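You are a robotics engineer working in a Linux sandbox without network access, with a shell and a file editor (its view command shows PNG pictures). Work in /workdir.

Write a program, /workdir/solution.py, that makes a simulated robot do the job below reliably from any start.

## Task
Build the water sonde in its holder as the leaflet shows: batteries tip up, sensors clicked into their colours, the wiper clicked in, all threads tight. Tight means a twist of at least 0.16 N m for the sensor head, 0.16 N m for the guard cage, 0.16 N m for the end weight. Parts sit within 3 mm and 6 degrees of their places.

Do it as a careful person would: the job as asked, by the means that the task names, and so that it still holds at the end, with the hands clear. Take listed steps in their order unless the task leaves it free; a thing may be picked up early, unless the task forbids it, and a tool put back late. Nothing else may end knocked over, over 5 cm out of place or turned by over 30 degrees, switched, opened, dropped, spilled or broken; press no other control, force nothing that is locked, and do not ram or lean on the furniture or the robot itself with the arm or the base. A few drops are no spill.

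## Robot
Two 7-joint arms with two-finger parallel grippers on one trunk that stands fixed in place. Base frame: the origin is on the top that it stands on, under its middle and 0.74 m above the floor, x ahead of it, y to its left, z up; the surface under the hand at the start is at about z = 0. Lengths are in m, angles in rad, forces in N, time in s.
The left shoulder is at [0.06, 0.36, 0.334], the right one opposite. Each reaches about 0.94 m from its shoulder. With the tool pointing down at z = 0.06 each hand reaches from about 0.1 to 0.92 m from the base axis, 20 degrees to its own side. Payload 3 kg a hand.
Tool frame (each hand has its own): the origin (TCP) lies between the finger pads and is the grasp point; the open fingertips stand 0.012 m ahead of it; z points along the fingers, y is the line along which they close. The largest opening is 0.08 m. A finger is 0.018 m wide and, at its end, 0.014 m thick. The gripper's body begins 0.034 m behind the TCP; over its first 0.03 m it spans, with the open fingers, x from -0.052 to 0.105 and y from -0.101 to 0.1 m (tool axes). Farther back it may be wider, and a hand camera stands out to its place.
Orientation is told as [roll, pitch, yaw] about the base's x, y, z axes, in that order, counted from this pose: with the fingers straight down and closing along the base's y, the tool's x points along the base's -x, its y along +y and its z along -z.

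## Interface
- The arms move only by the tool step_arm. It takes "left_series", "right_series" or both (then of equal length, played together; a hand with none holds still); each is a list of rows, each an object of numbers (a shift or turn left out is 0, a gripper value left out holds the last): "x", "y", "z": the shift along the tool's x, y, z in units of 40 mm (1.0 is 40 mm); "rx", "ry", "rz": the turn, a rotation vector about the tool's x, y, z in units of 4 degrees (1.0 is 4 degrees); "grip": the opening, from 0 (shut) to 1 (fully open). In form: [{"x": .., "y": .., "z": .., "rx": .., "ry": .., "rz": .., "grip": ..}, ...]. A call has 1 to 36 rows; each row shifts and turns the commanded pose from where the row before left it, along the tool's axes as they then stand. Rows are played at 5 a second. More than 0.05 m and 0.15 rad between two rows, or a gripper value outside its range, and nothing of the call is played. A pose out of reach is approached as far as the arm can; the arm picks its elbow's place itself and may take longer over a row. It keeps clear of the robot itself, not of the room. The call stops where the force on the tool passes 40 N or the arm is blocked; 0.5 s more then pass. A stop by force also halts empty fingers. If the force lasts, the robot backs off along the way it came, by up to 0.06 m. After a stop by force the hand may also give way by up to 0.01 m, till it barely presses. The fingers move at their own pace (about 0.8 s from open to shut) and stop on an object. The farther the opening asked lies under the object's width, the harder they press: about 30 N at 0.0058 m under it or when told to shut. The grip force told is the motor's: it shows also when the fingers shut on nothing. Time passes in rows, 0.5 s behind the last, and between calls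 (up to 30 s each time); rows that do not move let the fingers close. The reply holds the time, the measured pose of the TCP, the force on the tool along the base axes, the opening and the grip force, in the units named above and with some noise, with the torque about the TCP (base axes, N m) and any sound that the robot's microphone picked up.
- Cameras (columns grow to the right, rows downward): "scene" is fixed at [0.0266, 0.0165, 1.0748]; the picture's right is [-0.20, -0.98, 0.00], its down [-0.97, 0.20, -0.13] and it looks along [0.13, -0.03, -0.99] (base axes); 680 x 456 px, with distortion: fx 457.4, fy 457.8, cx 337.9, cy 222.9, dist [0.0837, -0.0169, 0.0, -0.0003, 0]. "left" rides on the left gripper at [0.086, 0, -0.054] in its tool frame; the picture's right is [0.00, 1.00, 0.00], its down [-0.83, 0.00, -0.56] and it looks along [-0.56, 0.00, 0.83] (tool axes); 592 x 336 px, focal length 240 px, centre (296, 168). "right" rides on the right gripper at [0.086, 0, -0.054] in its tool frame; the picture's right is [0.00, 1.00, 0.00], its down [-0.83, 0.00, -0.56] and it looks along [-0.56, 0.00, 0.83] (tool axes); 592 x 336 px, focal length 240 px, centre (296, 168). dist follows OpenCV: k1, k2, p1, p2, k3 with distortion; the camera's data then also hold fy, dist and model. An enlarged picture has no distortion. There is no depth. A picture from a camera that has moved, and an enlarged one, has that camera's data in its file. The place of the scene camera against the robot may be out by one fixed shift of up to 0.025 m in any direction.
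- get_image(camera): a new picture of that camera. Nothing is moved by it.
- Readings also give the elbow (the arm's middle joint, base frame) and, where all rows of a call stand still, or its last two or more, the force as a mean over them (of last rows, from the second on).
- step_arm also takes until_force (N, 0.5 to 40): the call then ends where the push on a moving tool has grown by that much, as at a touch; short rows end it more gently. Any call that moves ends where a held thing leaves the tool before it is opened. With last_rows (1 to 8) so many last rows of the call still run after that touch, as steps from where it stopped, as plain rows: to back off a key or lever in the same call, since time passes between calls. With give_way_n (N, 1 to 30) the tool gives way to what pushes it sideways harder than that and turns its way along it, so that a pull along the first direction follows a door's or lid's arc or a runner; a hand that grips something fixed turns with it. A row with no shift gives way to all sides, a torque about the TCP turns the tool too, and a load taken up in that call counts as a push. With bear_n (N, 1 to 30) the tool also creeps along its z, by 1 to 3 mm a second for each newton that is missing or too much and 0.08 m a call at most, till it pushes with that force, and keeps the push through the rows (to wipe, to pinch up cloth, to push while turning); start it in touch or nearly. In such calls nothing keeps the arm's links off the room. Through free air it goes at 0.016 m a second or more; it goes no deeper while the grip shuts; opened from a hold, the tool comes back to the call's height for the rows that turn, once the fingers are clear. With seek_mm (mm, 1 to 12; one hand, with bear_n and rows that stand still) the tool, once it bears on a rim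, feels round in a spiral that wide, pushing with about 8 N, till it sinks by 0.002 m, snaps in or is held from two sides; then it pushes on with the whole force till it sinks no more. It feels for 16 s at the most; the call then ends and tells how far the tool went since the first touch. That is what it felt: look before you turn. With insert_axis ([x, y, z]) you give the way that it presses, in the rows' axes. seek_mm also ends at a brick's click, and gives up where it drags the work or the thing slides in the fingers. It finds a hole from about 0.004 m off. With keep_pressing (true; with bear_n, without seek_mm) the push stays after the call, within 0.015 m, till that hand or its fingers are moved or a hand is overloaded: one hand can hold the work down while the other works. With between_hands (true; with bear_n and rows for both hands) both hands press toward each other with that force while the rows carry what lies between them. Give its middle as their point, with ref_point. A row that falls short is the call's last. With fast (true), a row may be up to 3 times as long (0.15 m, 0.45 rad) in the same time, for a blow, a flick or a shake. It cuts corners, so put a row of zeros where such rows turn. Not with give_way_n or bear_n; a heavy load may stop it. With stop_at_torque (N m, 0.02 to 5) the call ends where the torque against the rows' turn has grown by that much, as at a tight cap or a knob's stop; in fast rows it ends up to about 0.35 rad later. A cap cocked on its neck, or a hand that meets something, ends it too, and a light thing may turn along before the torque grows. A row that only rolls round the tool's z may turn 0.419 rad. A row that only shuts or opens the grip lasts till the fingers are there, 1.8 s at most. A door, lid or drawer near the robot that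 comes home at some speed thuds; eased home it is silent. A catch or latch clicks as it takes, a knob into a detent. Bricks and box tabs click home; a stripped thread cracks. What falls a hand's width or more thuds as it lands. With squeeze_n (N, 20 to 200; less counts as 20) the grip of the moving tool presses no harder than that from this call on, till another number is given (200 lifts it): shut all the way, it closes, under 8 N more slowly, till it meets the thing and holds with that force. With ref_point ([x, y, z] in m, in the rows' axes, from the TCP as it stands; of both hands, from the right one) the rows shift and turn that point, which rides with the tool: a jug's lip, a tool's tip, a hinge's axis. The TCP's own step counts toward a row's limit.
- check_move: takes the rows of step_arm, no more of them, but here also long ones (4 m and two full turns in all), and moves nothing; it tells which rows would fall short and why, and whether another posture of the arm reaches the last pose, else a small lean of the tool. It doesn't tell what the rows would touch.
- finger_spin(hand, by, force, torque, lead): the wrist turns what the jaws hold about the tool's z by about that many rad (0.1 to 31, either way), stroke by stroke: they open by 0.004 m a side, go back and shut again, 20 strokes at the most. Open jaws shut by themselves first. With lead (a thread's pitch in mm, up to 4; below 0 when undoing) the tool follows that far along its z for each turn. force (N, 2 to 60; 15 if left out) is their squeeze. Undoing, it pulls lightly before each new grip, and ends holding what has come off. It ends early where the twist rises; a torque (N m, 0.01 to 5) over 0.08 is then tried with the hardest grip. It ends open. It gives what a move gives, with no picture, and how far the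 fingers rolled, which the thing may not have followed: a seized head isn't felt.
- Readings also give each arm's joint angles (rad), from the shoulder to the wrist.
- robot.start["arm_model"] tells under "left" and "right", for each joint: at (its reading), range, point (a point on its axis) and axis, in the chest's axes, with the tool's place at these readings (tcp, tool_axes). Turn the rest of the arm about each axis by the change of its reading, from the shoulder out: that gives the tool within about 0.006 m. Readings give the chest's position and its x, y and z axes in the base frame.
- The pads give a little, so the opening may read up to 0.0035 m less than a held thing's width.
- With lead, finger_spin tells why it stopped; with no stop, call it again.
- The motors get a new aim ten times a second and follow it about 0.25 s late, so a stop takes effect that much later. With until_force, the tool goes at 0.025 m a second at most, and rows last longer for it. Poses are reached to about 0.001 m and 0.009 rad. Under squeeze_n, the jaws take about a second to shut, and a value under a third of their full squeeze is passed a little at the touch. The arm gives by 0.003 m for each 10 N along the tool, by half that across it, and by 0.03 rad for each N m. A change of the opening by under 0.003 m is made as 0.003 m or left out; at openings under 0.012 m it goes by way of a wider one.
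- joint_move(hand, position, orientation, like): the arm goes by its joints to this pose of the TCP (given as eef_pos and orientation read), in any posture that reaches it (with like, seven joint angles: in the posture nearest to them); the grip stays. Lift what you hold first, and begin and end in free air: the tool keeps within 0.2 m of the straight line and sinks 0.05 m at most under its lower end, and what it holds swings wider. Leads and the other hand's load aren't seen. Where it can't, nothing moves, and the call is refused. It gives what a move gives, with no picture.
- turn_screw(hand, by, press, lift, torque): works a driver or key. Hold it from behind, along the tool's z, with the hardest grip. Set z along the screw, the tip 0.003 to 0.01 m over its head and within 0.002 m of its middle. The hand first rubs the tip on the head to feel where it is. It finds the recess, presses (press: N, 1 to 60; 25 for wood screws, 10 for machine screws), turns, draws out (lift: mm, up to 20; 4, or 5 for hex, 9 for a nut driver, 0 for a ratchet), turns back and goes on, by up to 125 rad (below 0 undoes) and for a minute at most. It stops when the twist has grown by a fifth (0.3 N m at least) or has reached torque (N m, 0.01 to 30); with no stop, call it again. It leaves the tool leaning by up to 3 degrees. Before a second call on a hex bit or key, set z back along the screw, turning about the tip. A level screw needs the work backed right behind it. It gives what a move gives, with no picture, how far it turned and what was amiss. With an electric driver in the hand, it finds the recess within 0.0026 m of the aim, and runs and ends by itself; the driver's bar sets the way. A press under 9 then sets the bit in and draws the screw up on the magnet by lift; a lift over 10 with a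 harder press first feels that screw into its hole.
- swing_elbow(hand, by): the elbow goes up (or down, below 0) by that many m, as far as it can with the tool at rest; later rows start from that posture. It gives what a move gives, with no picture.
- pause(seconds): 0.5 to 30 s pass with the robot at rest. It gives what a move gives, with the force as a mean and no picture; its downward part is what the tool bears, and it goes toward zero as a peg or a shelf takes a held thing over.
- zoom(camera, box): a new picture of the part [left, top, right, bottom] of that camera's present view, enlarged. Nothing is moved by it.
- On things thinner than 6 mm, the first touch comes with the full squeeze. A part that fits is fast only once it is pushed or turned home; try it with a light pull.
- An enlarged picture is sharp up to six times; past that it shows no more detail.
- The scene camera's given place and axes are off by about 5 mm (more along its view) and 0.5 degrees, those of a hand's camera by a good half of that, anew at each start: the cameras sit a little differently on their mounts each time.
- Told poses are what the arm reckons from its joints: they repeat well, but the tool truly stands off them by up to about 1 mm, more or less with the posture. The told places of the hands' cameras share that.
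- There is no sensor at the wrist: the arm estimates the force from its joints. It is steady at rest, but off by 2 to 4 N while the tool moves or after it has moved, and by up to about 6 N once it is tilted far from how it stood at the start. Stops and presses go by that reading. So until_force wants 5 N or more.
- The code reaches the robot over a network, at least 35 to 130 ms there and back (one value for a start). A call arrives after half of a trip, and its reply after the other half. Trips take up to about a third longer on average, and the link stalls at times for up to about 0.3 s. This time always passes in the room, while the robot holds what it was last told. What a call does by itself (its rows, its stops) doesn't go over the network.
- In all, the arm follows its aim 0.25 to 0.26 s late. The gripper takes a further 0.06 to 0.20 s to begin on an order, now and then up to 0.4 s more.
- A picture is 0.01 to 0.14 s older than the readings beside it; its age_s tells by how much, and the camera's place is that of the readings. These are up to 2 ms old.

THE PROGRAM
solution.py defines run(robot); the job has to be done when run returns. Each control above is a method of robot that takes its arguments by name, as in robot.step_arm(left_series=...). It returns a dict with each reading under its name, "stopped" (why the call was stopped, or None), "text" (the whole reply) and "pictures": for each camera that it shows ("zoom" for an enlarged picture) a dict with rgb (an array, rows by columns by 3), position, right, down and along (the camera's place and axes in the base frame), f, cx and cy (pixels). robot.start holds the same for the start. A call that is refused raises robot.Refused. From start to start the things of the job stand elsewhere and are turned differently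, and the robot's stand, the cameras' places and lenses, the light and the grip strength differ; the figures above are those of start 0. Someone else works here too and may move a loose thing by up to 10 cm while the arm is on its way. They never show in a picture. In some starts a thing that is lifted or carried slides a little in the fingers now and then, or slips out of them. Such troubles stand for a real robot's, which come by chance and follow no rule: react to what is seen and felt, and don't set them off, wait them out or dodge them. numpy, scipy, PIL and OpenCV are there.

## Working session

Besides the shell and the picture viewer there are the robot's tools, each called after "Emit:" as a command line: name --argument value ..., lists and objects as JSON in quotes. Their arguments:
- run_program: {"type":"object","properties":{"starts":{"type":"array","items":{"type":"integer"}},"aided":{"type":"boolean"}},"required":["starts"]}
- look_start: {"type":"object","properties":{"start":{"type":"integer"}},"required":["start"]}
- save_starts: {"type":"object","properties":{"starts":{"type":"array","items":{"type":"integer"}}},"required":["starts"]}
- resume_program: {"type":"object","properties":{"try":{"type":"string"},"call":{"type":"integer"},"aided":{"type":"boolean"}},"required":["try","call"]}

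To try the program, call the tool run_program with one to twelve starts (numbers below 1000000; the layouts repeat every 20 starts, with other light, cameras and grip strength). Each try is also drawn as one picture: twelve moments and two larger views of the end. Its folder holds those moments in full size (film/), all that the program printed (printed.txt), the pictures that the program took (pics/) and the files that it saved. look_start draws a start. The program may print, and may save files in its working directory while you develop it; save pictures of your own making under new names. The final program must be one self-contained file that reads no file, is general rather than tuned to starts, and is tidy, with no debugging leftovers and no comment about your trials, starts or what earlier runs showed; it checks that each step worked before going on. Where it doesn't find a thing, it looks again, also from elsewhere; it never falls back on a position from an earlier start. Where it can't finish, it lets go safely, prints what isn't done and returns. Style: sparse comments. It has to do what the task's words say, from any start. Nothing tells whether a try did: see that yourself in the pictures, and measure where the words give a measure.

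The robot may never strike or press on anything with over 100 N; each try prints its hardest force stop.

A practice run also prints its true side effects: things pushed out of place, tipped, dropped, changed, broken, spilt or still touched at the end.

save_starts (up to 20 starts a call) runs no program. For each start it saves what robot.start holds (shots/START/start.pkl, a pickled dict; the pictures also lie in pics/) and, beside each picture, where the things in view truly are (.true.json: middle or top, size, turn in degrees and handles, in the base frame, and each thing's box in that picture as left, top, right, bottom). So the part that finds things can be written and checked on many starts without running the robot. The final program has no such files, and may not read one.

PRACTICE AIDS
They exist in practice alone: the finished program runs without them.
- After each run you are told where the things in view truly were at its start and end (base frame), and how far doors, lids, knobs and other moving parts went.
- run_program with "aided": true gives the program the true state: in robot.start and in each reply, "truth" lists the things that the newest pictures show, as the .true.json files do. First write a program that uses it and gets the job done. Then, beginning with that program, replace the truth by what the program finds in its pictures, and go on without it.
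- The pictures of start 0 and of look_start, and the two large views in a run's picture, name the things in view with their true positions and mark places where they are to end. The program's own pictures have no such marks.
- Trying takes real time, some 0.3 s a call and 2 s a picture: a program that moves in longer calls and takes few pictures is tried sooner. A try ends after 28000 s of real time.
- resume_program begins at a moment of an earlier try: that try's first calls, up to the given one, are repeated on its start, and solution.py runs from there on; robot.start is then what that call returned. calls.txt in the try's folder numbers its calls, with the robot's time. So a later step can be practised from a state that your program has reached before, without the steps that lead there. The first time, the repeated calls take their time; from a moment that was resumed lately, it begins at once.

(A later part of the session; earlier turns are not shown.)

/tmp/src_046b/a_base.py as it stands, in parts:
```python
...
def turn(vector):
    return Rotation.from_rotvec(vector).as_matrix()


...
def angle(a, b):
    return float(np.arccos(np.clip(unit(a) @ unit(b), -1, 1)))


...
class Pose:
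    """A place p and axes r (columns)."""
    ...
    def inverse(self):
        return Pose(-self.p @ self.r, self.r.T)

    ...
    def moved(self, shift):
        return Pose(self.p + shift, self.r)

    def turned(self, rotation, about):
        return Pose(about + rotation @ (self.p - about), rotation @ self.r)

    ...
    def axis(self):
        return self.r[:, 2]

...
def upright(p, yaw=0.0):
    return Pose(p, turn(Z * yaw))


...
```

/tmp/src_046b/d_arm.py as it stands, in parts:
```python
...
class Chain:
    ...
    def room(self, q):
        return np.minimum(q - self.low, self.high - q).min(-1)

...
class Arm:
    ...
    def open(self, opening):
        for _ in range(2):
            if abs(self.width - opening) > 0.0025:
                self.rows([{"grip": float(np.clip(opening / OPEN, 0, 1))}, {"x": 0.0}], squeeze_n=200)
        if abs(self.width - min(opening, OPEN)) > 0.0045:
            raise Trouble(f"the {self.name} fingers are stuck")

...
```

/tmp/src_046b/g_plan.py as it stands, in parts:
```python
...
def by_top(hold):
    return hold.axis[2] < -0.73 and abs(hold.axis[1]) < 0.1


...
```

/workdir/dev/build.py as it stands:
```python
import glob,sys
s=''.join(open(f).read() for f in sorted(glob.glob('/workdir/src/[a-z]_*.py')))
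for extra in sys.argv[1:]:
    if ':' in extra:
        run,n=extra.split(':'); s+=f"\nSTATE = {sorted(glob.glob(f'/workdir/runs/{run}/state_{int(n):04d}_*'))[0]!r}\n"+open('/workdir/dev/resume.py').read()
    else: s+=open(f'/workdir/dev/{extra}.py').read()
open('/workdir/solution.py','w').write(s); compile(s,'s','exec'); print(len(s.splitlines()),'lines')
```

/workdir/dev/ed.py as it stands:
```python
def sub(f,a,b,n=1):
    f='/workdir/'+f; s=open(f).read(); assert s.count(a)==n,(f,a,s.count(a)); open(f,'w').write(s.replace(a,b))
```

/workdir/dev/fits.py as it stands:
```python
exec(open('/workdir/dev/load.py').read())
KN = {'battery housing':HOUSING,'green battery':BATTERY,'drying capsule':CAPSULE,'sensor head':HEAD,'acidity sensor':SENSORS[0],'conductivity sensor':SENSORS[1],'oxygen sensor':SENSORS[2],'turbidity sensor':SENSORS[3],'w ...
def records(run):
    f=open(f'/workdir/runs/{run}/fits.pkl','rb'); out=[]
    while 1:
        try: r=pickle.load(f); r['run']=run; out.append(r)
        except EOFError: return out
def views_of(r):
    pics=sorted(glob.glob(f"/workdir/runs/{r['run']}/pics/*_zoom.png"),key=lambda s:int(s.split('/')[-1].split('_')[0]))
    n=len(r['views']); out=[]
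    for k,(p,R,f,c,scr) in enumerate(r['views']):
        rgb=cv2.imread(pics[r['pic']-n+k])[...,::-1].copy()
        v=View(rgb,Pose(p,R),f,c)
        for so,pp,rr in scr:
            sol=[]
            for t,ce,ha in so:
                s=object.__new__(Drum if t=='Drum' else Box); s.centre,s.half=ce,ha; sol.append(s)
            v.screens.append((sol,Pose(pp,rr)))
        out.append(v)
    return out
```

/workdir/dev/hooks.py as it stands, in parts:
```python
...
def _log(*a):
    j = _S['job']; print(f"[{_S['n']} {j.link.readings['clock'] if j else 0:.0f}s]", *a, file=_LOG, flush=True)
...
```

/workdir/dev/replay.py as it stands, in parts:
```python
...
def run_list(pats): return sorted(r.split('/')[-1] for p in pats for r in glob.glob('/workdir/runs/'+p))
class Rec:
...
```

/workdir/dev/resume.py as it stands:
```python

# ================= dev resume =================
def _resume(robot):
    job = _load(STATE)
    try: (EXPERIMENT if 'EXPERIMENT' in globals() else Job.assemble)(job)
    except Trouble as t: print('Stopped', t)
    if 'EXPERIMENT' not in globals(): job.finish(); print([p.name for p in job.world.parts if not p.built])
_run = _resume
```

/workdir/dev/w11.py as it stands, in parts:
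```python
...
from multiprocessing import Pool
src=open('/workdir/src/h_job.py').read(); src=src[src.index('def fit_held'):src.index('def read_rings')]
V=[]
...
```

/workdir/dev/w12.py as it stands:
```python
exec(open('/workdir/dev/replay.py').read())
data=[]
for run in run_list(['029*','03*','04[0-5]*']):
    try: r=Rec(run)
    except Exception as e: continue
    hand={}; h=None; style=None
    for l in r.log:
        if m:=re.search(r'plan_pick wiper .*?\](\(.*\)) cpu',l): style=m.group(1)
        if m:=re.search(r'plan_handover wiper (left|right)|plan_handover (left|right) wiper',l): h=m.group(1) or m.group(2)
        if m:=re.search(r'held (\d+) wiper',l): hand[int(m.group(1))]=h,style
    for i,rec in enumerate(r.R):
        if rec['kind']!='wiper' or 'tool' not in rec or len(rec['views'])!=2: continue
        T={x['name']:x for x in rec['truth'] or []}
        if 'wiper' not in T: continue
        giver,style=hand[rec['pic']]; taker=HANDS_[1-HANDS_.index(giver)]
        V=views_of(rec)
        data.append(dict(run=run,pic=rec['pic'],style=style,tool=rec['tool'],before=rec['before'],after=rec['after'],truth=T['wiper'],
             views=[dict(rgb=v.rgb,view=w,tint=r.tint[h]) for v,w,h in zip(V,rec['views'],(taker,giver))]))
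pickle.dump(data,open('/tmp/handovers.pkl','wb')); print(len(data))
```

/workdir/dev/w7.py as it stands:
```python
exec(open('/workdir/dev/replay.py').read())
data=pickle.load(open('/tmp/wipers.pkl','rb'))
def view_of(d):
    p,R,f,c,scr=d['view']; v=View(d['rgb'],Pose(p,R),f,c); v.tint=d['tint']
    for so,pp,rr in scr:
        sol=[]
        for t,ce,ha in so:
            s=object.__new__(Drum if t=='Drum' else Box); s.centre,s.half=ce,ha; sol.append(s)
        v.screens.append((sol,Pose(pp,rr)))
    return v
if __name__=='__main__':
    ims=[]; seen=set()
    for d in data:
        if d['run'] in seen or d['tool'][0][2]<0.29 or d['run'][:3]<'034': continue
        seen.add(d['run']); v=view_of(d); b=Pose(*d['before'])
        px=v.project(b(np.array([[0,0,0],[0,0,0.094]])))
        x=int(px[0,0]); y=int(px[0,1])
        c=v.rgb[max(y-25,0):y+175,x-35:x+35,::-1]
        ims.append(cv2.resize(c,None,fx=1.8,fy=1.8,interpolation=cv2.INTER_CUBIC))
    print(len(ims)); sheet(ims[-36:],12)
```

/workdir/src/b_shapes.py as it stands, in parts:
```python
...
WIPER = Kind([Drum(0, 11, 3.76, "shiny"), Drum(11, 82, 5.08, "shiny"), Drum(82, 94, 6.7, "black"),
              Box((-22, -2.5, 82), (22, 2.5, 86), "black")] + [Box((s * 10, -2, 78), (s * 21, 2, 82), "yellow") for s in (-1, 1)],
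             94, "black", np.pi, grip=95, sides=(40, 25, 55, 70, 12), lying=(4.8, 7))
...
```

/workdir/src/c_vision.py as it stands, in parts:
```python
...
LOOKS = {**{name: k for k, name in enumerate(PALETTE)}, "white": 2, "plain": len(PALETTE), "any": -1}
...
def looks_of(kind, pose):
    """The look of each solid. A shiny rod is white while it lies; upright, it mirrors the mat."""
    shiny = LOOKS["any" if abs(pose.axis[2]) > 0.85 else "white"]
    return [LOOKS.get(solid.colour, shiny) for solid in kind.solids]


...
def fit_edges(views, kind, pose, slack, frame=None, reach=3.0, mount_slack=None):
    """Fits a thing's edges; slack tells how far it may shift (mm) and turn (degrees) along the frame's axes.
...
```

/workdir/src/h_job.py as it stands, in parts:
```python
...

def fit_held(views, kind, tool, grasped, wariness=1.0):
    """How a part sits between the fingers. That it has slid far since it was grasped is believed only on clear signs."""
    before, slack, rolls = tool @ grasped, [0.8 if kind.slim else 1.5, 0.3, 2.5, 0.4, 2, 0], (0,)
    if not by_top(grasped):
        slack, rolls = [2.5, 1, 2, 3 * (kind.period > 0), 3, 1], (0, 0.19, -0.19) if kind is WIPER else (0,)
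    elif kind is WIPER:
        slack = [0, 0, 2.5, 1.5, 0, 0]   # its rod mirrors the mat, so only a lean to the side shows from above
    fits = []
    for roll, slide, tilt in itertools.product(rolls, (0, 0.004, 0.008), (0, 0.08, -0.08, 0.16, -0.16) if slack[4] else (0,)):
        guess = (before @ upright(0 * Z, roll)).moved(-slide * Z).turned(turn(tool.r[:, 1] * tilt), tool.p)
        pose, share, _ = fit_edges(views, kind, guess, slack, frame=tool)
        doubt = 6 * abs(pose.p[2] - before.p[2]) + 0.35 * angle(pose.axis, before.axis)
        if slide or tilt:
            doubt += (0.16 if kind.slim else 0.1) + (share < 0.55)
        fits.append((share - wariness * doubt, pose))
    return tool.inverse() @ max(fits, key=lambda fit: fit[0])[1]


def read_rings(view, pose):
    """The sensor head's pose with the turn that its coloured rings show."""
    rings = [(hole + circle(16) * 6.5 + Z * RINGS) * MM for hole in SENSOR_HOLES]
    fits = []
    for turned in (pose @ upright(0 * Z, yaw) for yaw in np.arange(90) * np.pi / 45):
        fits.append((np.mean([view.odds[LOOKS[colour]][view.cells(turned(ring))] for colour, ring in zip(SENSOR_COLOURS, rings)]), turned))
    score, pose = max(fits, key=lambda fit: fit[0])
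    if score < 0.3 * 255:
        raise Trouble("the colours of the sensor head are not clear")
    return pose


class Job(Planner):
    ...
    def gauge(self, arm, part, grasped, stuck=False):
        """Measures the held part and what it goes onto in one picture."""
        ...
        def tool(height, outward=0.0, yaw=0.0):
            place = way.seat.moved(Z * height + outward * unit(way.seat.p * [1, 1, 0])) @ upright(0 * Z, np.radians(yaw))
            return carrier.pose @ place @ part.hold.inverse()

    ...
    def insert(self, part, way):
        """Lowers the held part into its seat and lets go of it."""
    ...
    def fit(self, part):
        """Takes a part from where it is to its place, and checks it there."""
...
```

```bash
cd /workdir && sed -i "s/        if 'wiper' not in T: continue/        if 'wiper' not in T or len(r.tint)<2: continue/" dev/w12.py && python3 dev/w12.py && time OMP_NUM_THREADS=1 timeout 570 python3 dev/w13.py white any
```

```text
79
none mean [-0.03 -0.08  0.8  -0.29  0.5 ] sd [0.42 0.6  1.71 5.33 0.09] median abs [0.31 0.44 1.05 0.61 0.5 ]
white mean [-0.04  0.3   0.68  0.28  0.52] sd [0.53 0.6  1.75 2.57 0.06] median abs [0.36 0.52 0.78 0.84 0.53]
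any mean [ 0.    0.03  0.74 -0.12  0.68] sd [0.46 0.59 1.7  1.08 0.07] median abs [0.3  0.36 0.95 0.79 0.69]
029_start1 (0.0, (0, 12), 0.02) 28 [-0.1 -0.6  1.4  0.2  0.5] [-0.5 -0.7  0.4 -1.   0.5] [-0.2 -0.4  0.2 -0.3  0.7]
033_start100 (0.0, (0, 0), 0.02) 32 [-0.6  0.2  2.2  9.5  0.4] [ 0.  -0.4  1.1 10.1  0.4] [-0.2  1.3  0.8 -0.3  0.5]
034_start113 (0.0, (0, 12), 0.02) 28 [-0.4 -0.7  0.1 -0.4  0.5] [-0.6 -1.1 -0.5 -0.7  0.5] [-0.3 -1.  -0.5 -0.8  0.6]
034_start114 (0.0, (0, -12), 0.02) 29 [-0.5 -0.2  1.8  0.2  0.6] [-0.9 -0.6  2.6 -1.9  0.5] [-1.1 -0.7  3.  -1.9  0.7]
034_start115 (0.0, (0, 0), 0.02) 28 [ 0.4 -0.   1.7  9.5  0.4] [-0.7  0.7  3.  -0.4  0.6] [-0.1 -0.6  1.3  0.5  0.7]
035_start113 (0.0, (0, 0, -25), 0.02) 28 [-0.  -0.3  2.4 -9.5  0.4] [-0.6  0.2  1.2  0.5  0.6] [-0.3  0.4  0.5  0.8  0.7]
035_start117 (0.0, (0, 0, 0), 0.02) 29 [-0.3 -0.2  1.2  8.5  0.5] [-0.   0.1  3.  -0.7  0.6] [-0.  -0.6  1.5 -0.6  0.7]
036_start202 (0.0, (0, 0, -25), 0.02) 51 [ 0.9 -0.6 -0.2 -8.9  0.4] [ 0.8  0.1 -0.6 -0.9  0.5] [ 0.4  0.1 -0.1 -0.7  0.7]
036_start215 (0.0, (0, 45, 55), 0.02) 28 [-1.  -0.  -3.8 -2.7  0.3] [-1.1 -0.6 -0.5 -1.8  0.5] [-1.1 -0.5 -0.5 -1.7  0.5]
037_start212 (0.0, (0, 0, 0), 0.02) 29 [ 0.4 -1.3  1.9 -0.4  0.6] [ 1.3 -0.6  3.3  1.2  0.5] [ 0.7 -0.8  1.8 -1.1  0.7]
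037_start213 (0.0, (0, 0, -25), 0.02) 29 [ 0.3 -0.5  2.7 -8.5  0.4] [-0.2 -0.5  2.8  0.2  0.6] [-0.2 -0.6  1.5 -0.2  0.6]
042_start310 (0.0, (0, 0, 0), 0.02) 29 [ 0.2 -0.7  1.1  0.1  0.5] [ -0.9  -0.3   2.1 -10.2   0.5] [-0.4 -1.   1.3  1.1  0.7]
042_start312 (0.0, (0, 0, 25), 0.02) 28 [ 0.3 -0.4  1.4  8.3  0.5] [ 0.1 -0.6  1.1 -0.8  0.6] [ 0.1 -0.7  1.2 -0.8  0.7]
045_start402 (0.0, (0, 0, -25), 0.02) 51 [ 0.5  0.   1.1 -7.9  0.5] [-0.3  0.   1.  -1.3  0.6] [-0.6 -0.   2.  -1.8  0.7]
045_start415 (0.0, (0, 45, 55), 0.02) 28 [ -0.3   0.7 -12.    9.4   0.2] [  0.1   0.3 -12.3  10.1   0.2] [  0.1   0.3 -12.3   0.8   0.2]
045_start419 (0.0, (0, 0, 0), 0.02) 29 [-0.6  0.6  0.2 -0.5  0.4] [-0.6  0.1  0.6  8.5  0.4] [-0.3 -0.3  1.8  2.1  0.7]
real	1m48.783s
user	3m32.464s
sys	0m0.380s
```

```bash
cd /workdir && python3 - <<'E'
import sys; sys.path.insert(0,'dev')
from ed import sub
sub('src/c_vision.py','''    """The look of each solid. A shiny rod is white while it lies; upright, it mirrors the mat."""
    shiny = LOOKS["any" if abs(pose.axis[2]) > 0.85 else "white"]''','''    """The look of each solid. A shiny rod is white while it lies; else it mirrors the mat or the room."""
    shiny = LOOKS["white" if abs(pose.axis[2]) < 0.2 else "any"]''')
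s=open('src/h_job.py').read()
a=s.index('def fit_held'); b=s.index('def read_rings')
s=s[:a]+'''def fit_held(views, kind, tool, grasped, wariness=1.0):
    """How a part sits between the fingers. That it has slid far since it was grasped is believed only on clear signs."""
    before, slack = tool @ grasped, [0.8 if kind.slim else 1.5, 0.3, 2.5, 0.4, 2, 0]
    rolls, slides = (0,), [-drop * Z for drop in (0, 0.004, 0.008)]
    if not by_top(grasped):
        slack = [2.5, 1, 2, 3 * (kind.period > 0), 3, 1]
        if kind is WIPER:
            rolls, slides = (0, 0.19, -0.19), slides + [along * before.axis for along in (-0.012, 0.006, 0.012)]
    elif kind is WIPER:
        slack = [0, 0, 2.5, 1.5, 0, 0]   # its rod mirrors the mat, so only a lean to the side shows from above
    fits = []
    for roll, slide, tilt in itertools.product(rolls, slides, (0, 0.08, -0.08, 0.16, -0.16) if slack[4] else (0,)):
        guess = (before @ upright(0 * Z, roll)).moved(slide).turned(turn(tool.r[:, 1] * tilt), tool.p)
        pose, share, _ = fit_edges(views, kind, guess, slack, frame=tool)
        doubt = 6 * abs(pose.p[2] - before.p[2]) + 0.35 * angle(pose.axis, before.axis)
        if slide.any() or tilt:
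            doubt += (0.16 if kind.slim else 0.1) + (share < 0.55)
        fits.append((share - wariness * doubt, pose))
    return tool.inverse() @ max(fits, key=lambda fit: fit[0])[1]


'''+s[b:]
open('src/h_job.py','w').write(s)
E
(time OMP_NUM_THREADS=1 timeout 500 python3 dev/w13.py any) 2>&1 | cut -c1-170; cat dev/w5.py
```

```text
none mean [-0.03 -0.08  0.8  -0.29  0.5 ] sd [0.42 0.6  1.71 5.33 0.09] median abs [0.31 0.44 1.05 0.61 0.5 ]
any mean [ 0.    0.03  0.89 -0.12  0.68] sd [0.46 0.59 0.84 1.07 0.04] median abs [0.3  0.36 0.94 0.79 0.69]
029_start1 (0.0, (0, 12), 0.02) 28 [-0.1 -0.6  1.4  0.2  0.5] [-0.2 -0.4  0.2 -0.3  0.7]
034_start113 (0.0, (0, 12), 0.02) 28 [-0.4 -0.7  0.1 -0.4  0.5] [-0.3 -1.  -0.5 -0.8  0.6]
034_start114 (0.0, (0, -12), 0.02) 29 [-0.5 -0.2  1.8  0.2  0.6] [-1.1 -0.7  3.  -1.9  0.7]
035_start113 (0.0, (0, 0, -25), 0.02) 28 [-0.  -0.3  2.4 -9.5  0.4] [-0.3  0.4  0.5  0.8  0.7]
036_start202 (0.0, (0, 0, -25), 0.02) 51 [ 0.9 -0.6 -0.2 -8.9  0.4] [ 0.4  0.1 -0.1 -0.7  0.7]
036_start215 (0.0, (0, 45, 55), 0.02) 28 [-1.  -0.  -3.8 -2.7  0.3] [-1.1 -0.5 -0.5 -1.7  0.5]
037_start213 (0.0, (0, 0, -25), 0.02) 29 [ 0.3 -0.5  2.7 -8.5  0.4] [-0.2 -0.6  1.5 -0.2  0.6]
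042_start312 (0.0, (0, 0, 25), 0.02) 28 [ 0.3 -0.4  1.4  8.3  0.5] [ 0.1 -0.7  1.2 -0.8  0.7]
045_start402 (0.0, (0, 0, -25), 0.02) 51 [ 0.5  0.   1.1 -7.9  0.5] [-0.6 -0.   2.  -1.8  0.7]
045_start415 (0.0, (0, 45, 55), 0.02) 28 [ -0.3   0.7 -12.    9.4   0.2] [ 0.3  0.3 -0.6  0.4  0.6]

real	1m57.241s
user	3m49.211s
sys	0m0.311s
exec(open('/workdir/dev/fits.py').read())
ims=[]
for run in sys.argv[1:]:
    R=[x for x in records(run) if x['kind']=='wiper' and 'tool' not in x and x['after'][0][2]>0.1]
    for pic in sorted({x['pic'] for x in R}):
        best=None
        for rec in (x for x in R if x['pic']==pic):
            v=views_of(rec)[0]; p,s,_=fit_edges([v],WIPER,Pose(*rec['before']),[1.5,1.5,1.5,0,0,5])
            if best is None or s>best[0]: best=(s,p)
        im=v.rgb[...,::-1].copy(); draw(im,v,WIPER,best[1]); ims.append(im)
sheet(ims,3,0.8)
```

```bash
cd /workdir && cat > dev/w14.py <<'E'
exec(open('/workdir/dev/replay.py').read())
def wrap(a): return (a+90)%180-90
_lo=looks_of
for run in run_list(sys.argv[1:]):
    try: r=Rec(run)
    except Exception: continue
    R=[x for x in r.R if x['kind']=='wiper' and 'tool' not in x and x['after'][0][2]>0.1]
    for pic in sorted({x['pic'] for x in R}):
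        out=[]
        for mode in ('white','any'):
            looks_of=lambda kind,pose:[LOOKS.get(s.colour,LOOKS[mode]) for s in kind.solids]
            fits=[]
            for rec in (x for x in R if x['pic']==pic):
                v=views_of(rec)[0]; v.tint=list(r.tint.values())[0] if r.tint else v.tint
                p,s,_=fit_edges([v],WIPER,Pose(*rec['before']),[1.5,1.5,1.5,0,0,5]); T=[t for t in rec['truth'] if t['name']=='wiper'][0]
                fits.append((s,wrap(np.degrees(p.yaw)-T['yaw'])))
            fits.sort(reverse=True); wrong=max([s for s,e in fits if abs(e)>4],default=0)
            out.append('%s %.2f err %4.1f wrong %.2f'%(mode,*fits[0],wrong))
        print(run,pic,*out)
E
python3 dev/w14.py '044*' '045*'
```

```text
044_start310 6 white 0.58 err -1.2 wrong 0.47 any 0.71 err -1.1 wrong 0.51
045_start400 79 white 0.55 err -0.2 wrong 0.40 any 0.74 err -0.2 wrong 0.52
045_start401 76 white 0.57 err  1.4 wrong 0.37 any 0.75 err  0.8 wrong 0.51
045_start401 77 white 0.67 err -0.0 wrong 0.39 any 0.75 err -0.1 wrong 0.48
045_start402 70 white 0.58 err  0.8 wrong 0.37 any 0.79 err  0.9 wrong 0.54
045_start402 71 white 0.68 err  0.3 wrong 0.44 any 0.76 err -0.4 wrong 0.49
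045_start403 74 white 0.54 err -2.3 wrong 0.46 any 0.71 err -2.0 wrong 0.51
045_start404 73 white 0.58 err -1.4 wrong 0.40 any 0.64 err -0.2 wrong 0.43
045_start404 74 white 0.52 err  1.9 wrong 0.39 any 0.63 err  1.0 wrong 0.43
045_start405 73 white 0.62 err  0.1 wrong 0.39 any 0.76 err  0.2 wrong 0.45
045_start405 74 white 0.61 err -0.8 wrong 0.47 any 0.72 err  2.1 wrong 0.52
045_start406 81 white 0.63 err  2.0 wrong 0.48 any 0.70 err -1.1 wrong 0.51
045_start406 82 white 0.69 err -0.6 wrong 0.49 any 0.76 err -0.2 wrong 0.55
045_start407 75 white 0.57 err  1.9 wrong 0.46 any 0.79 err -0.6 wrong 0.51
045_start408 78 white 0.69 err -0.1 wrong 0.48 any 0.77 err -0.6 wrong 0.58
045_start410 68 white 0.59 err -1.7 wrong 0.47 any 0.71 err -1.6 wrong 0.50
045_start415 71 white 0.54 err -0.3 wrong 0.42 any 0.61 err -0.3 wrong 0.46
045_start415 72 white 0.51 err  1.1 wrong 0.34 any 0.64 err  0.1 wrong 0.41
045_start419 68 white 0.69 err -0.5 wrong 0.45 any 0.76 err -1.6 wrong 0.54
045_start419 69 white 0.70 err  0.7 wrong 0.47 any 0.79 err  0.7 wrong 0.53
```

```bash
cd /workdir && cat > dev/x_stuck.py <<'E'

# ================= dev: first wiper insertion is given up =================
_lower = Job.lower
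def _lo(self, arm, part, way):
    if part.kind is WIPER and not _S.get('stuck'):
        _S['stuck'] = 1; self.gauge(arm, part, way.hold); _log('FORCED FAILURE')
        return False
    return _lower(self, arm, part, way)
Job.lower = _lo
E
python3 dev/build.py hooks
```

```text
2222 lines
```

Emit:
run_program --starts '[516]' --aided true

```text
start 516: the program ran to its end; ended at 1118 s after 670 calls; force stops 0; side effects: none; picture: runs/047_start516/film.png
truly, at the start (base frame, m): battery housing middle [0.455, 0.181, 0.037], turned 134.0 degrees; green battery middle [0.264, 0.23, 0.025], turned 24.0 degrees; green battery middle [0.277, 0.086, 0.025], turned 117.0 degrees; green battery middle [0.29, 0.309, 0.025], turned -74.0 degrees; green battery middle [0.383, 0.182, 0.025], turned 173.0 degrees; drying capsule middle [0.388, 0.28, 0.036], turned -90.0 degrees; sensor head middle [0.225, 0.011, 0.029], turned -64.0 degrees; acidity sensor middle [0.428, -0.22, 0.032], turned -95.0 degrees; conductivity sensor middle [0.48, -0.269, 0.036], turned -95.0 degrees; oxygen sensor middle [0.424, -0.265, 0.04], turned -95.0 degrees; turbidity sensor middle [0.484, -0.224, 0.044], turned -95.0 degrees; wiper middle [0.304, -0.238, 0.006], turned 88.0 degrees; guard cage middle [0.46, -0.02, 0.029], turned -160.0 degrees; end weight middle [0.349, -0.14, 0.01], turned 64.0 degrees; leaflet middle [0.688, 0.026, 0.133], turned -89.0 degrees; sensor block middle [0.452, -0.267, 0.015], turned -95.0 degrees
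truly, at the end (base frame, m): battery housing middle [0.38, 0.05, 0.045], turned 91.0 degrees; sensor head middle [0.38, 0.05, 0.099], turned -103.0 degrees; acidity sensor middle [0.376, 0.034, 0.144], turned 14.0 degrees; conductivity sensor middle [0.396, 0.046, 0.148], turned 71.0 degrees; oxygen sensor middle [0.384, 0.066, 0.152], turned -34.0 degrees; turbidity sensor middle [0.364, 0.054, 0.156], turned -33.0 degrees; wiper middle [0.38, 0.05, 0.164], turned 76.0 degrees; guard cage middle [0.38, 0.05, 0.165], turned -57.0 degrees; end weight middle [0.38, 0.05, 0.218], turned 96.0 degrees
The sonde is built.
```

```bash
cd /workdir && grep -A22 "build wiper" runs/047_start516/log.txt | grep -v "fit .* wiper 0" | cut -c1-220; python3 dev/build.py hooks x_stuck
```

```text
[455 722s] build wiper
[455 722s]   plan_pick wiper left end [ 296.1 -237.6   13.2] yaw -1 cost 0.52 q [ 1.2  0.6 -0.   1.9  0.   0.7  1.2](0.0, (0, 0, 0), 0.02) cpu 0.1
[460 727s]   best wiper 1.00 [ 259.  -235.2    4.8] up 0
[464 736s] hand_over left wiper
[464 736s]   plan_handover left wiper right end [387.  201.  222.1] yaw -34 cost 0.51 q [ 1.1  0.1 -0.   2.3 -0.1  0.3  1.7] giver [-0.2  0.1  0.2  2.5  0.8  1.4 -2.7] cpu 0.7
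[474 755s]   held 74 wiper 0.69 0.69 0 hold [40.6  0.6  8.3] d [ 0.6  0.6 -0.1] deg [-0.7  0.5  0.5] err [-0.4  0.1  1.3] tilt 29.3/29 yaw -34/-35
[486 779s]   held 75 wiper 0.65 0.65 0 hold [ 0.   0.3 95.3] d [0.  0.3 0.3] deg [-0.2 -0.   0. ] err [0.1 1.2 1.1] tilt 0.3/1 yaw 76/75
[486 779s]   fit 75 sensor head 0.72 moved [-0.1 -0.3  0. ] err [-0.3  0.3  0.4] tilt 0.0/0 yaw -103/-103
[489 784s]   held 76 wiper 0.68 0.68 0 hold [ 0.  -0.4 95.7] d [ 0.  -0.4  0.7] deg [ 0.2 -0.  -0. ] err [0.3 2.  0.7] tilt 0.2/1 yaw 77/76
[489 784s]   fit 76 sensor head 0.79 moved [ 0.2 -0.1  0. ] err [-0.1  0.3  0.4] tilt 0.0/0 yaw -103/-103
[491 786s]     r step_arm 8 {'until_force': 8} p [380.2  50.5 224.2] F [-0.3  0.4  1.2] Mz 0.04 q7 -0.431 w 0.0128 g 34.7 row 5 (right hand): TOUCH was asked; the commanded pose now   
[493 787s]   held 77 wiper 0.66 0.66 0 hold [ 0.  -0.3 95.5] d [ 0.  -0.3  0.5] deg [0.2 0.  0. ] err [0.2 1.9 0.5] tilt 0.2/1 yaw 77/76
[493 787s]   fit 77 sensor head 0.77 moved [-0.  0.  0.] err [-0.1  0.3  0.4] tilt 0.0/0 yaw -103/-103
2231 lines
```

Emit:
run_program --starts '[601,604,613,615]' --aided true

```text
start 601: the program ran to its end; ended at 1202 s after 669 calls; force stops 0; side effects: none; picture: runs/048_start601/film.png
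truly, at the start (base frame, m): battery housing middle [0.381, 0.078, 0.037], turned -158.0 degrees; green battery middle [0.361, 0.345, 0.025], turned -70.0 degrees; green battery middle [0.468, -0.167, 0.025], turned -174.0 degrees; green battery middle [0.348, 0.295, 0.025], turned 109.0 degrees; green battery middle [0.315, 0.111, 0.025], turned -42.0 degrees; drying capsule middle [0.501, 0.137, 0.036], turned -87.0 degrees; sensor head middle [0.248, -0.107, 0.029], turned 7.0 degrees; acidity sensor middle [0.353, -0.271, 0.032], turned -96.0 degrees; conductivity sensor middle [0.404, -0.322, 0.036], turned -96.0 degrees; oxygen sensor middle [0.348, -0.316, 0.04], turned -96.0 degrees; turbidity sensor middle [0.408, -0.277, 0.044], turned -96.0 degrees; wiper middle [0.438, -0.533, 0.006], turned -71.0 degrees; guard cage middle [0.168, -0.222, 0.029], turned -164.0 degrees; end weight middle [0.512, -0.336, 0.01], turned -59.0 degrees; sensor block middle [0.376, -0.319, 0.015], turned -96.0 degrees; cell block middle [0.498, 0.182, 0.012], turned -87.0 degrees
truly, at the end (base frame, m): battery housing middle [0.38, -0.1, 0.045], turned -179.0 degrees; sensor head middle [0.38, -0.1, 0.099], turned 17.0 degrees; acidity sensor middle [0.396, -0.095, 0.144], turned 158.0 degrees; conductivity sensor middle [0.375, -0.084, 0.148], turned -3.0 degrees; oxygen sensor middle [0.364, -0.105, 0.152], turned 26.0 degrees; turbidity sensor middle [0.385, -0.116, 0.156], turned 42.0 degrees; wiper middle [0.38, -0.1, 0.164], turned -163.0 degrees; guard cage middle [0.38, -0.1, 0.165], turned 63.0 degrees; end weight middle [0.38, -0.1, 0.218], turned -25.0 degrees
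Trying again: the wiper does not go in.
Trying again: the wiper is not where it was.
The sonde is built.

start 604: the program ran to its end; ended at 1607 s after 859 calls; force stops 0; side effects: none; picture: runs/048_start604/film.png
truly, at the start (base frame, m): battery housing middle [0.253, 0.283, 0.037], turned 44.0 degrees; green battery middle [0.569, 0.1, 0.025], turned -74.0 degrees; green battery middle [0.462, 0.01, 0.025], turned 38.0 degrees; green battery middle [0.419, -0.057, 0.025], turned 53.0 degrees; green battery middle [0.114, 0.177, 0.025], turned -6.0 degrees; drying capsule middle [0.374, 0.072, 0.036], turned -99.0 degrees; sensor head middle [0.519, -0.149, 0.029], turned -112.0 degrees; acidity sensor middle [0.306, -0.438, 0.032], turned -72.0 degrees; conductivity sensor middle [0.373, -0.463, 0.036], turned -72.0 degrees; oxygen sensor middle [0.32, -0.48, 0.04], turned -72.0 degrees; turbidity sensor middle [0.359, -0.42, 0.044], turned -72.0 degrees; wiper middle [0.5, -0.471, 0.006], turned 111.0 degrees; guard cage middle [0.339, -0.319, 0.029], turned -106.0 degrees; end weight middle [0.196, -0.189, 0.01], turned 101.0 degrees; leaflet middle [0.673, -0.187, 0.133], turned -89.0 degrees; sample bottle middle [0.76, -0.57, 0.068], turned -107.0 degrees
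truly, at the end (base frame, m): battery housing middle [0.38, -0.15, 0.045], turned 0.0 degrees; sensor head middle [0.38, -0.15, 0.099], turned -27.0 degrees; acidity sensor middle [0.395, -0.158, 0.144], turned -68.0 degrees; conductivity sensor middle [0.387, -0.135, 0.148], turned -113.0 degrees; oxygen sensor middle [0.365, -0.143, 0.152], turned -23.0 degrees; turbidity sensor middle [0.372, -0.165, 0.156], turned 120.0 degrees; wiper middle [0.38, -0.15, 0.164], turned 153.0 degrees; guard cage middle [0.38, -0.15, 0.165], turned -68.0 degrees; end weight middle [0.38, -0.15, 0.218], turned 118.0 degrees
Trying again: the battery left the left hand.
Trying again: the sensor head left the left hand.
Trying again: the wiper left the right hand.
Trying again: the wiper does not go in.
Trying again: the wiper is not where it was.
Trying again: the guard cage has its plain end down.
The sonde is built.

start 613: the program ran to its end; ended at 1262 s after 660 calls; force stops 1, the hardest at 40 N; side effects: none; picture: runs/048_start613/film.png
truly, at the start (base frame, m): battery housing middle [0.408, -0.051, 0.037], turned -125.0 degrees; green battery middle [0.155, 0.243, 0.025], turned -85.0 degrees; green battery middle [0.433, 0.088, 0.025], turned 76.0 degrees; green battery middle [0.359, 0.186, 0.025], turned -163.0 degrees; green battery middle [0.158, -0.017, 0.025], turned -143.0 degrees; drying capsule middle [0.256, 0.175, 0.036], turned -87.0 degrees; sensor head middle [0.323, 0.071, 0.029], turned 82.0 degrees; acidity sensor middle [0.142, -0.194, 0.032], turned -70.0 degrees; conductivity sensor middle [0.21, -0.218, 0.036], turned -70.0 degrees; oxygen sensor middle [0.157, -0.237, 0.04], turned -70.0 degrees; turbidity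 sensor middle [0.195, -0.175, 0.044], turned -70.0 degrees; wiper middle [0.428, -0.186, 0.006], turned 151.0 degrees; guard cage middle [0.381, -0.349, 0.029], turned -125.0 degrees; end weight middle [0.34, -0.17, 0.01], turned -65.0 degrees; leaflet middle [0.591, 0.033, 0.133], turned -89.0 degrees; sample bottle middle [0.66, -0.47, 0.068], turned -107.0 degrees
truly, at the end (base frame, m): battery housing middle [0.28, -0.05, 0.045], turned -179.0 degrees; sensor head middle [0.28, -0.05, 0.099], turned 91.0 degrees; acidity sensor middle [0.28, -0.034, 0.144], turned -39.0 degrees; conductivity sensor middle [0.264, -0.05, 0.148], turned 37.0 degrees; oxygen sensor middle [0.28, -0.067, 0.152], turned -144.0 degrees; turbidity sensor middle [0.297, -0.05, 0.156], turned 6.0 degrees; wiper middle [0.28, -0.05, 0.164], turned 92.0 degrees; guard cage middle [0.28, -0.05, 0.165], turned 46.0 degrees; end weight middle [0.28, -0.05, 0.218], turned -63.0 degrees
Trying again: the wiper does not go in.
The sonde is built.

start 615: the program ran to its end; ended at 1206 s after 661 calls; force stops 1, the hardest at 40 N; side effects: none; picture: runs/048_start615/film.png
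truly, at the start (base frame, m): battery housing middle [0.462, -0.035, 0.037], turned -106.0 degrees; green battery middle [0.439, 0.135, 0.025], turned 160.0 degrees; green battery middle [0.214, -0.083, 0.025], turned -160.0 degrees; green battery middle [0.272, 0.014, 0.025], turned -141.0 degrees; green battery middle [0.261, -0.032, 0.025], turned 145.0 degrees; drying capsule middle [0.255, 0.117, 0.036], turned -100.0 degrees; sensor head middle [0.141, -0.134, 0.029], turned 142.0 degrees; acidity sensor middle [0.347, -0.29, 0.032], turned -68.0 degrees; conductivity sensor middle [0.415, -0.311, 0.036], turned -68.0 degrees; oxygen sensor middle [0.363, -0.332, 0.04], turned -68.0 degrees; turbidity sensor middle [0.399, -0.27, 0.044], turned -68.0 degrees; wiper middle [0.216, -0.527, 0.006], turned 88.0 degrees; guard cage middle [0.426, -0.15, 0.029], turned 121.0 degrees; end weight middle [0.239, -0.249, 0.01], turned -43.0 degrees; leaflet middle [0.615, -0.069, 0.133], turned -91.0 degrees; sample bottle middle [0.71, -0.52, 0.068], turned -107.0 degrees
truly, at the end (base frame, m): battery housing middle [0.33, -0.1, 0.045], turned -89.0 degrees; green battery middle [0.345, -0.099, 0.073], turned 129.0 degrees; sensor head middle [0.33, -0.1, 0.099], turned -179.0 degrees; acidity sensor middle [0.314, -0.1, 0.144], turned -53.0 degrees; conductivity sensor middle [0.33, -0.117, 0.148], turned 103.0 degrees; oxygen sensor middle [0.347, -0.1, 0.152], turned -38.0 degrees; turbidity sensor middle [0.33, -0.084, 0.156], turned -22.0 degrees; wiper middle [0.33, -0.1, 0.164], turned 179.0 degrees; guard cage middle [0.33, -0.1, 0.165], turned 38.0 degrees; end weight middle [0.33, -0.1, 0.218], turned -12.0 degrees
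Trying again: the wiper does not go in.
The sonde is built.
```

```bash
cd /workdir && for s in 601 613 615; do echo "== $s"; sed -n '/build wiper/,/build guard/p' runs/048_start$s/log.txt | awk '/align_wiper/{a=1} !(/ fit [0-9]+ wiper/ && ++c[$4]>1)' | grep -v "sensor head" | cut -c1-200; done; sed -n '/build wiper/,/build guard/p' runs/047_start516/log.txt | grep -c TOUCH
```

```text
== 601
[423 706s] build wiper
[423 706s]   plan_pick wiper right end [ 448.3 -531.1   14.8] yaw -162 cost 1.13 q [-1.5  0.3  1.1  2.5 -0.7  0.8 -3.3](0.0, (0, -12, 0), 0.02) cpu 4.2
[431 726s]   best wiper 1.00 [ 481.4 -517.7    4.8] up 0
[431 726s]   fit 71 wiper 0.52 moved [-2.7  0.6  0. ] err [-0.9 -0.2 -0.1] tilt 88.7/88 yaw -71/-71
[435 735s] hand_over right wiper
[435 735s]   plan_handover right wiper left end [ 387.  -201.   302.1] yaw -146 cost 0.11 q [ 1.1  0.  -0.   2.2 -0.1  0.4 -1.4] giver [-0.3  0.1  0.2  2.4  0.8  1.7 -2.6] cpu 0.8
[444 752s]   held 73 wiper 0.71 0.73 5 hold [40.4 -0.1  1.8] d [ 1.1 -0.1 -0.1] deg [-1.2  0.3  0.4] err [0.2 0.4 0.1] tilt 29.0/29 yaw -145/-145
[456 773s]   held 74 wiper 0.55 0.55 0 hold [ 0.  -1.1 94.6] d [ 0.  -1.1 -0.4] deg [ 0.7 -0.   0. ] err [0.5 0.5 0.7] tilt 0.5/0 yaw -163/-165
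[456 773s] FORCED FAILURE
[456 773s] !! TROUBLE in insert : the wiper does not go in
[456 773s] put_down 
[459 785s]     l step_arm 33 {'until_force': 6} p [561.6 399.4  95.8] F [ 0.3 -0.4  1.2] Mz 0.15 q7 -2.431 w 0.0128 g 32.9 row 33 (left hand): TOUCH was asked; the commanded pose now   
[461 789s]   plan_pick wiper left end [561.6 399.4  95.8] yaw -135 cost 0.46 q [-0.1  0.  -0.   2.4 -0.   0.7 -2.4](0.0, (0, 0, 0), 0.02) cpu 0.1
[465 792s]   measure 75 wiper NONE 0
[465 792s] !! TROUBLE in fetch : the wiper is not where it was
[465 792s] find_on_thread wiper
[465 792s] search wiper
[468 796s]   best wiper 0.80 [561.4 399.1   4.8] up 0 cpu 0.4
[468 796s]   plan_pick wiper left end [601.4 398.1  13.2] yaw -1 cost 0.59 q [-0.1  0.4 -0.   2.2 -0.   0.5 -0.1](0.0, (0, 0, 0), 0.02) cpu 0.1
[472 803s]   best wiper 1.00 [562.8 398.2   4.8] up 0
[472 803s]   fit 77 wiper 0.51 moved [ 1.4 -1.1  0. ] err [ 1.8 -0.2 -0.1] tilt 88.7/88 yaw 88/-92
[476 812s] hand_over left wiper
[476 812s]   plan_handover left wiper right end [387.  201.  222.1] yaw 146 cost 0.51 q [ 1.1  0.1 -0.   2.3 -0.1  0.3 -1.4] giver [-0.2  0.1  0.2  2.5  0.8  1.4 -2.7] cpu 0.6
[485 830s]   held 79 wiper 0.6 0.69 60 hold [41.2 -0.4  7.8] d [ 1.2 -0.4 -0.6] deg [10.2  0.7 -0.6] err [0.2 0.5 0.8] tilt 29.5/29 yaw -43/137
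[496 853s]   held 80 wiper 0.61 0.61 0 hold [ 0.   0.6 93.8] d [ 0.   0.6 -1.2] deg [-0.3  0.   0. ] err [-0.1 -0.4  1.2] tilt 0.2/1 yaw 16/-164
[499 858s]   held 81 wiper 0.62 0.62 0 hold [ 0.   0.6 95.1] d [0.  0.6 0.1] deg [-0.3  0.   0. ] err [-0.3 -0.4  0.1] tilt 0.2/1 yaw 16/-164
[503 862s]     r step_arm 7 {'until_force': 8} p [380.5 -99.9 214. ] F [0.  0.2 1. ] Mz 0.03 q7 -2.747 w 0.0128 g 32.7 row 7 (right hand): TOUCH was asked; the commanded pose now   
[508 868s]   fit 82 wiper 0.78 moved [ 0.5 -0.3  0.2] err [ 1.  -0.3  0.1] tilt 0.2/0 yaw 16/-164
[512 875s]     r step_arm 16 {'until_force': 8} p [380.9 -99.6 224.6] F [-1.6  1.9 -0.7] Mz 0.17 q7 -2.489 w 0.0 g 25.7 row 12 (right hand): TOUCH was asked; the commanded pose now  
[513 878s]     r step_arm 12 {'until_force': 28} p [381.8 -99.1 223.5] F [-0.3  0.1  2.6] Mz 0.11 q7 -2.485 w 0.0 g 26.4 row 12 (right hand): TOUCH was asked; the commanded pose now snap 
[514 879s]   touch_top wiper high 0.2 cpu 0.1
[514 879s] build guard cage
== 613
[431 797s] build wiper
[431 797s]   plan_pick wiper right end [ 425.1 -191.2   13.2] yaw 36 cost 1.01 q [ 0.4  0.1  0.   2.7  0.   0.4 -0.2](0.0, (0, 0, -25), 0.02) cpu 1.4
[439 814s]   best wiper 1.00 [ 405.1 -226.2    4.8] up 0
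[439 814s]   fit 63 wiper 0.60 moved [-0.2 -0.3  0. ] err [ 0.3  0.7 -0.1] tilt 88.7/88 yaw 150/151
[443 824s] hand_over right wiper
[443 824s]   plan_handover right wiper left end [ 387.  -201.   222.1] yaw 34 cost 0.51 q [ 1.1  0.1 -0.   2.3 -0.1  0.3  1.7] giver [-0.2  0.1  0.2  2.5  0.8  1.4 -2.7] cpu 0.6
[452 841s]   held 65 wiper 0.58 0.72 30 hold [38.8  0.   7.2] d [-1.2  0.  -1.2] deg [-10.5  -0.   -0.5] err [ 0.  -0.6  0.5] tilt 28.4/28 yaw -136/-137
[464 865s]   held 66 wiper 0.71 0.71 0 hold [ 0.  -0.5 95.4] d [ 0.  -0.5  0.4] deg [ 0.3 -0.  -0. ] err [-0.8 -0.1 -0.1] tilt 0.1/0 yaw 93/92
[464 865s] FORCED FAILURE
[464 865s] !! TROUBLE in insert : the wiper does not go in
[464 865s] put_down 
[468 877s]     l step_arm 33 {'until_force': 6} p [489.7 399.9  95.7] F [ 1.  -1.6 -0.7] Mz 0.0 q7 -0.888 w 0.0128 g 30.0 row 33 (left hand): TOUCH was asked; the commanded pose now   
[470 880s]   plan_pick wiper left end [489.7 399.9  95.7] yaw -45 cost 0.46 q [-0.1 -0.2  0.   2.6  0.   0.7 -0.9](0.0, (0, 0, 0), 0.02) cpu 0.1
[474 884s]   best wiper 1.00 [488.6 399.9   0. ] up 1
[474 884s]   fit 67 wiper 0.70 moved [-1.2 -0.1 -0.7] err [-0.4 -0.1  0. ] tilt 0.0/0 yaw 133/134
[482 899s]   held 68 wiper 0.5 0.5 0 hold [ 0.  -0.7 93.4] d [ 0.  -0.7 -1.6] deg [0.4 0.  0. ] err [-0.2  0.9  1.1] tilt 0.2/1 yaw 92/93
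[485 904s]   held 69 wiper 0.59 0.59 0 hold [-0.  -0.8 93.3] d [-0.  -0.8 -1.7] deg [0.5 0.  0. ] err [-0.7  1.   1.1] tilt 0.3/1 yaw 93/93
[495 915s]   fit 70 wiper 0.77 moved [-0.3  0.4 -0.1] err [-0.1  0.8  0. ] tilt 0.3/0 yaw 93/94
[499 922s]     l step_arm 16 {'until_force': 8} p [280.  -49.5 224.9] F [ 1.9 -0.7  0.6] Mz -0.02 q7 -0.445 w 0.0 g 23.3 row 14 (left hand): TOUCH was asked; the commanded pose now   
[500 925s]     l step_arm 12 {'until_force': 28} p [280.6 -50.7 223.8] F [-0.7  3.7 26.1] Mz -0.05 q7 -0.447 w 0.0 g 23.3  snap 
[501 926s]   touch_top wiper high 0.5 cpu 0.1
[501 926s] build guard cage
== 615
[428 748s] build wiper
[428 748s]   plan_pick wiper right end [ 201.8 -535.5   16. ] yaw -132 cost 3.34 q [-1.6 -0.1  0.2  2.9  0.7  1.   0.3](0.0, (0, 45, 55), 0.02) cpu 2.9
[435 764s]   best wiper 1.00 [ 169.2 -526.1    4.8] up 0
[435 764s]   fit 64 wiper 0.57 moved [0.5 0.5 0. ] err [ 0.1 -1.2 -0.1] tilt 88.7/88 yaw 87/88
[439 775s] hand_over right wiper
[439 775s]   plan_handover right wiper left end [ 267.  -201.   222.1] yaw -146 cost 0.20 q [ 1.3  0.  -0.1  2.4 -0.4  0.3 -0.9] giver [-0.4  0.5  0.2  2.5  0.8  1.9  0.2] cpu 0.7
[448 791s]   held 66 wiper 0.29 0.62 20 hold [-23.4   0.4  -6.3] d [5.6 0.4 6.8] deg [ 0.9  0.  -0.4] err [ 0.6 -0.1 -0.4] tilt 28.7/28 yaw -145/-145
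[460 813s]   held 67 wiper 0.71 0.71 0 hold [ 0.   0.1 93.6] d [ 0.   0.1 -1.4] deg [-0.1 -0.   0. ] err [0.9 0.1 0.6] tilt 0.3/1 yaw 179/179
[460 813s] FORCED FAILURE
[460 813s] !! TROUBLE in insert : the wiper does not go in
[460 813s] put_down 
[464 826s]     l step_arm 33 {'until_force': 6} p [525.5 449.5  94.2] F [ 0.8 -1.3  1.7] Mz -0.01 q7 -2.649 w 0.0129 g 25.7 row 33 (left hand): TOUCH was asked; the commanded pose now   
[466 831s]   plan_pick wiper left end [525.5 449.5  94.2] yaw -135 cost 0.46 q [-0.2 -0.  -0.   2.5 -0.   0.7 -2.5](0.0, (0, 0, 0), 0.02) cpu 0.1
[470 834s]   best wiper 1.00 [524.4 449.1   0. ] up 1
[470 834s]   fit 68 wiper 0.69 moved [-1.1 -0.6  0.8] err [ 0.4  0.1 -0. ] tilt 0.0/0 yaw 37/-144
[470 834s]   plan_pick wiper left end [524.4 449.1  95. ] yaw -143 cost 0.46 q [-0.2 -0.  -0.   2.5 -0.   0.7 -2.7](0.0, (0, 0, 0), 0.02) cpu 0.1
[473 837s]   best wiper 1.00 [523.9 448.7   0. ] up 1
[473 837s]   fit 69 wiper 0.69 moved [-0.6 -0.4  0. ] err [-0.1 -0.3 -0. ] tilt 0.0/0 yaw 37/-144
[481 852s]   held 70 wiper 0.75 0.75 0 hold [ 0.  -0.3 93.9] d [ 0.  -0.3 -1.1] deg [ 0.2 -0.   0. ] err [0.4 0.6 0.2] tilt 0.5/1 yaw -1/179
[484 858s]   held 71 wiper 0.64 0.64 0 hold [-0.   0.5 93.9] d [-0.   0.5 -1.1] deg [-0.3  0.   0. ] err [-0.2  0.  -0.2] tilt 0.5/0 yaw -1/178
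[489 863s]     l step_arm 7 {'until_force': 8} p [ 331.1 -100.7  212.6] F [-0.8 -1.5  3.4] Mz 0.07 q7 -2.089 w 0.0129 g 26.1 row 7 (left hand): TOUCH was asked; the commanded pose now l  
[494 869s]   fit 72 wiper 0.77 moved [0.3 0.5 0.1] err [ 0.4 -0.3 -0.2] tilt 0.1/0 yaw -2/178
[498 876s]     l step_arm 15 {'until_force': 8} p [ 331.4 -101.   224.5] F [-0.5 -2.   1.5] Mz 0.03 q7 -1.854 w 0.0 g 20.3 row 13 (left hand): TOUCH was asked; the commanded pose now   
[499 879s]     l step_arm 12 {'until_force': 28} p [ 331.8 -101.7  223.2] F [-1.3  1.3 25.8] Mz 0.04 q7 -1.852 w 0.0 g 20.4  snap 
[500 880s]   touch_top wiper high -0.1 cpu 0.2
[500 880s] build guard cage
2
```

```bash
cd /workdir && python3 dev/build.py && md5sum solution.py && diff -r /tmp/src_046 src; rm -rf /tmp/src_049; cp -r src /tmp/src_049; awk '{ if (length($0)>m) m=length($0) } END {print m}' solution.py; python3 -m pyflakes solution.py 2>/dev/null
```

```text
2103 lines
81469814a9dba795a0d04dd458f9a954  solution.py
diff -r /tmp/src_046/b_shapes.py src/b_shapes.py
140c140
< WIPER = Kind([Drum(0, 11, 3.76, "white"), Drum(11, 82, 5.08, "white"), Drum(82, 94, 6.7, "black"),
---
> WIPER = Kind([Drum(0, 11, 3.76, "shiny"), Drum(11, 82, 5.08, "shiny"), Drum(82, 94, 6.7, "black"),
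diff -r /tmp/src_046/c_vision.py src/c_vision.py
17a18,23
> def looks_of(kind, pose):
>     """The look of each solid. A shiny rod is white while it lies; else it mirrors the mat or the room."""
>     shiny = LOOKS["white" if abs(pose.axis[2]) < 0.2 else "any"]
>     return [LOOKS.get(solid.colour, shiny) for solid in kind.solids]
> 
> 
137c143
<         looks = np.array([LOOKS[s.colour] for s in kind.solids] + [-2])[index]
---
>         looks = np.array(looks_of(kind, pose) + [-2])[index]
241c247
<     match, looks = 1.0, np.array([LOOKS[solid.colour] for solid in kind.solids] + [-1])
---
>     match, looks = 1.0, np.array(looks_of(kind, pose) + [-1])
diff -r /tmp/src_046/h_job.py src/h_job.py
17c17,18
<     before, slack, rolls = tool @ grasped, [0.8 if kind.slim else 1.5, 0.3, 2.5, 0.4, 2, 0], (0,)
---
>     before, slack = tool @ grasped, [0.8 if kind.slim else 1.5, 0.3, 2.5, 0.4, 2, 0]
>     rolls, slides = (0,), [-drop * Z for drop in (0, 0.004, 0.008)]
19c20,22
<         slack, rolls = [2.5, 1, 2, 3 * (kind.period > 0), 3, 1], (0, 0.19, -0.19) if kind is WIPER else (0,)
---
>         slack = [2.5, 1, 2, 3 * (kind.period > 0), 3, 1]
>         if kind is WIPER:
>             rolls, slides = (0, 0.19, -0.19), slides + [along * before.axis for along in (-0.012, 0.006, 0.012)]
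21c24
<         slack = [0, 0, 2.5, 0, 0, 0]     # its rod mirrors the mat, so a lean does not show from above
---
>         slack = [0, 0, 2.5, 1.5, 0, 0]   # its rod mirrors the mat, so only a lean to the side shows from above
23,24c26,27
<     for roll, slide, tilt in itertools.product(rolls, (0, 0.004, 0.008), (0, 0.08, -0.08, 0.16, -0.16) if slack[4] else (0,)):
<         guess = (before @ upright(0 * Z, roll)).moved(-slide * Z).turned(turn(tool.r[:, 1] * tilt), tool.p)
---
>     for roll, slide, tilt in itertools.product(rolls, slides, (0, 0.08, -0.08, 0.16, -0.16) if slack[4] else (0,)):
>         guess = (before @ upright(0 * Z, roll)).moved(slide).turned(turn(tool.r[:, 1] * tilt), tool.p)
27c30
<         if slide or tilt:
---
>         if slide.any() or tilt:
139
```

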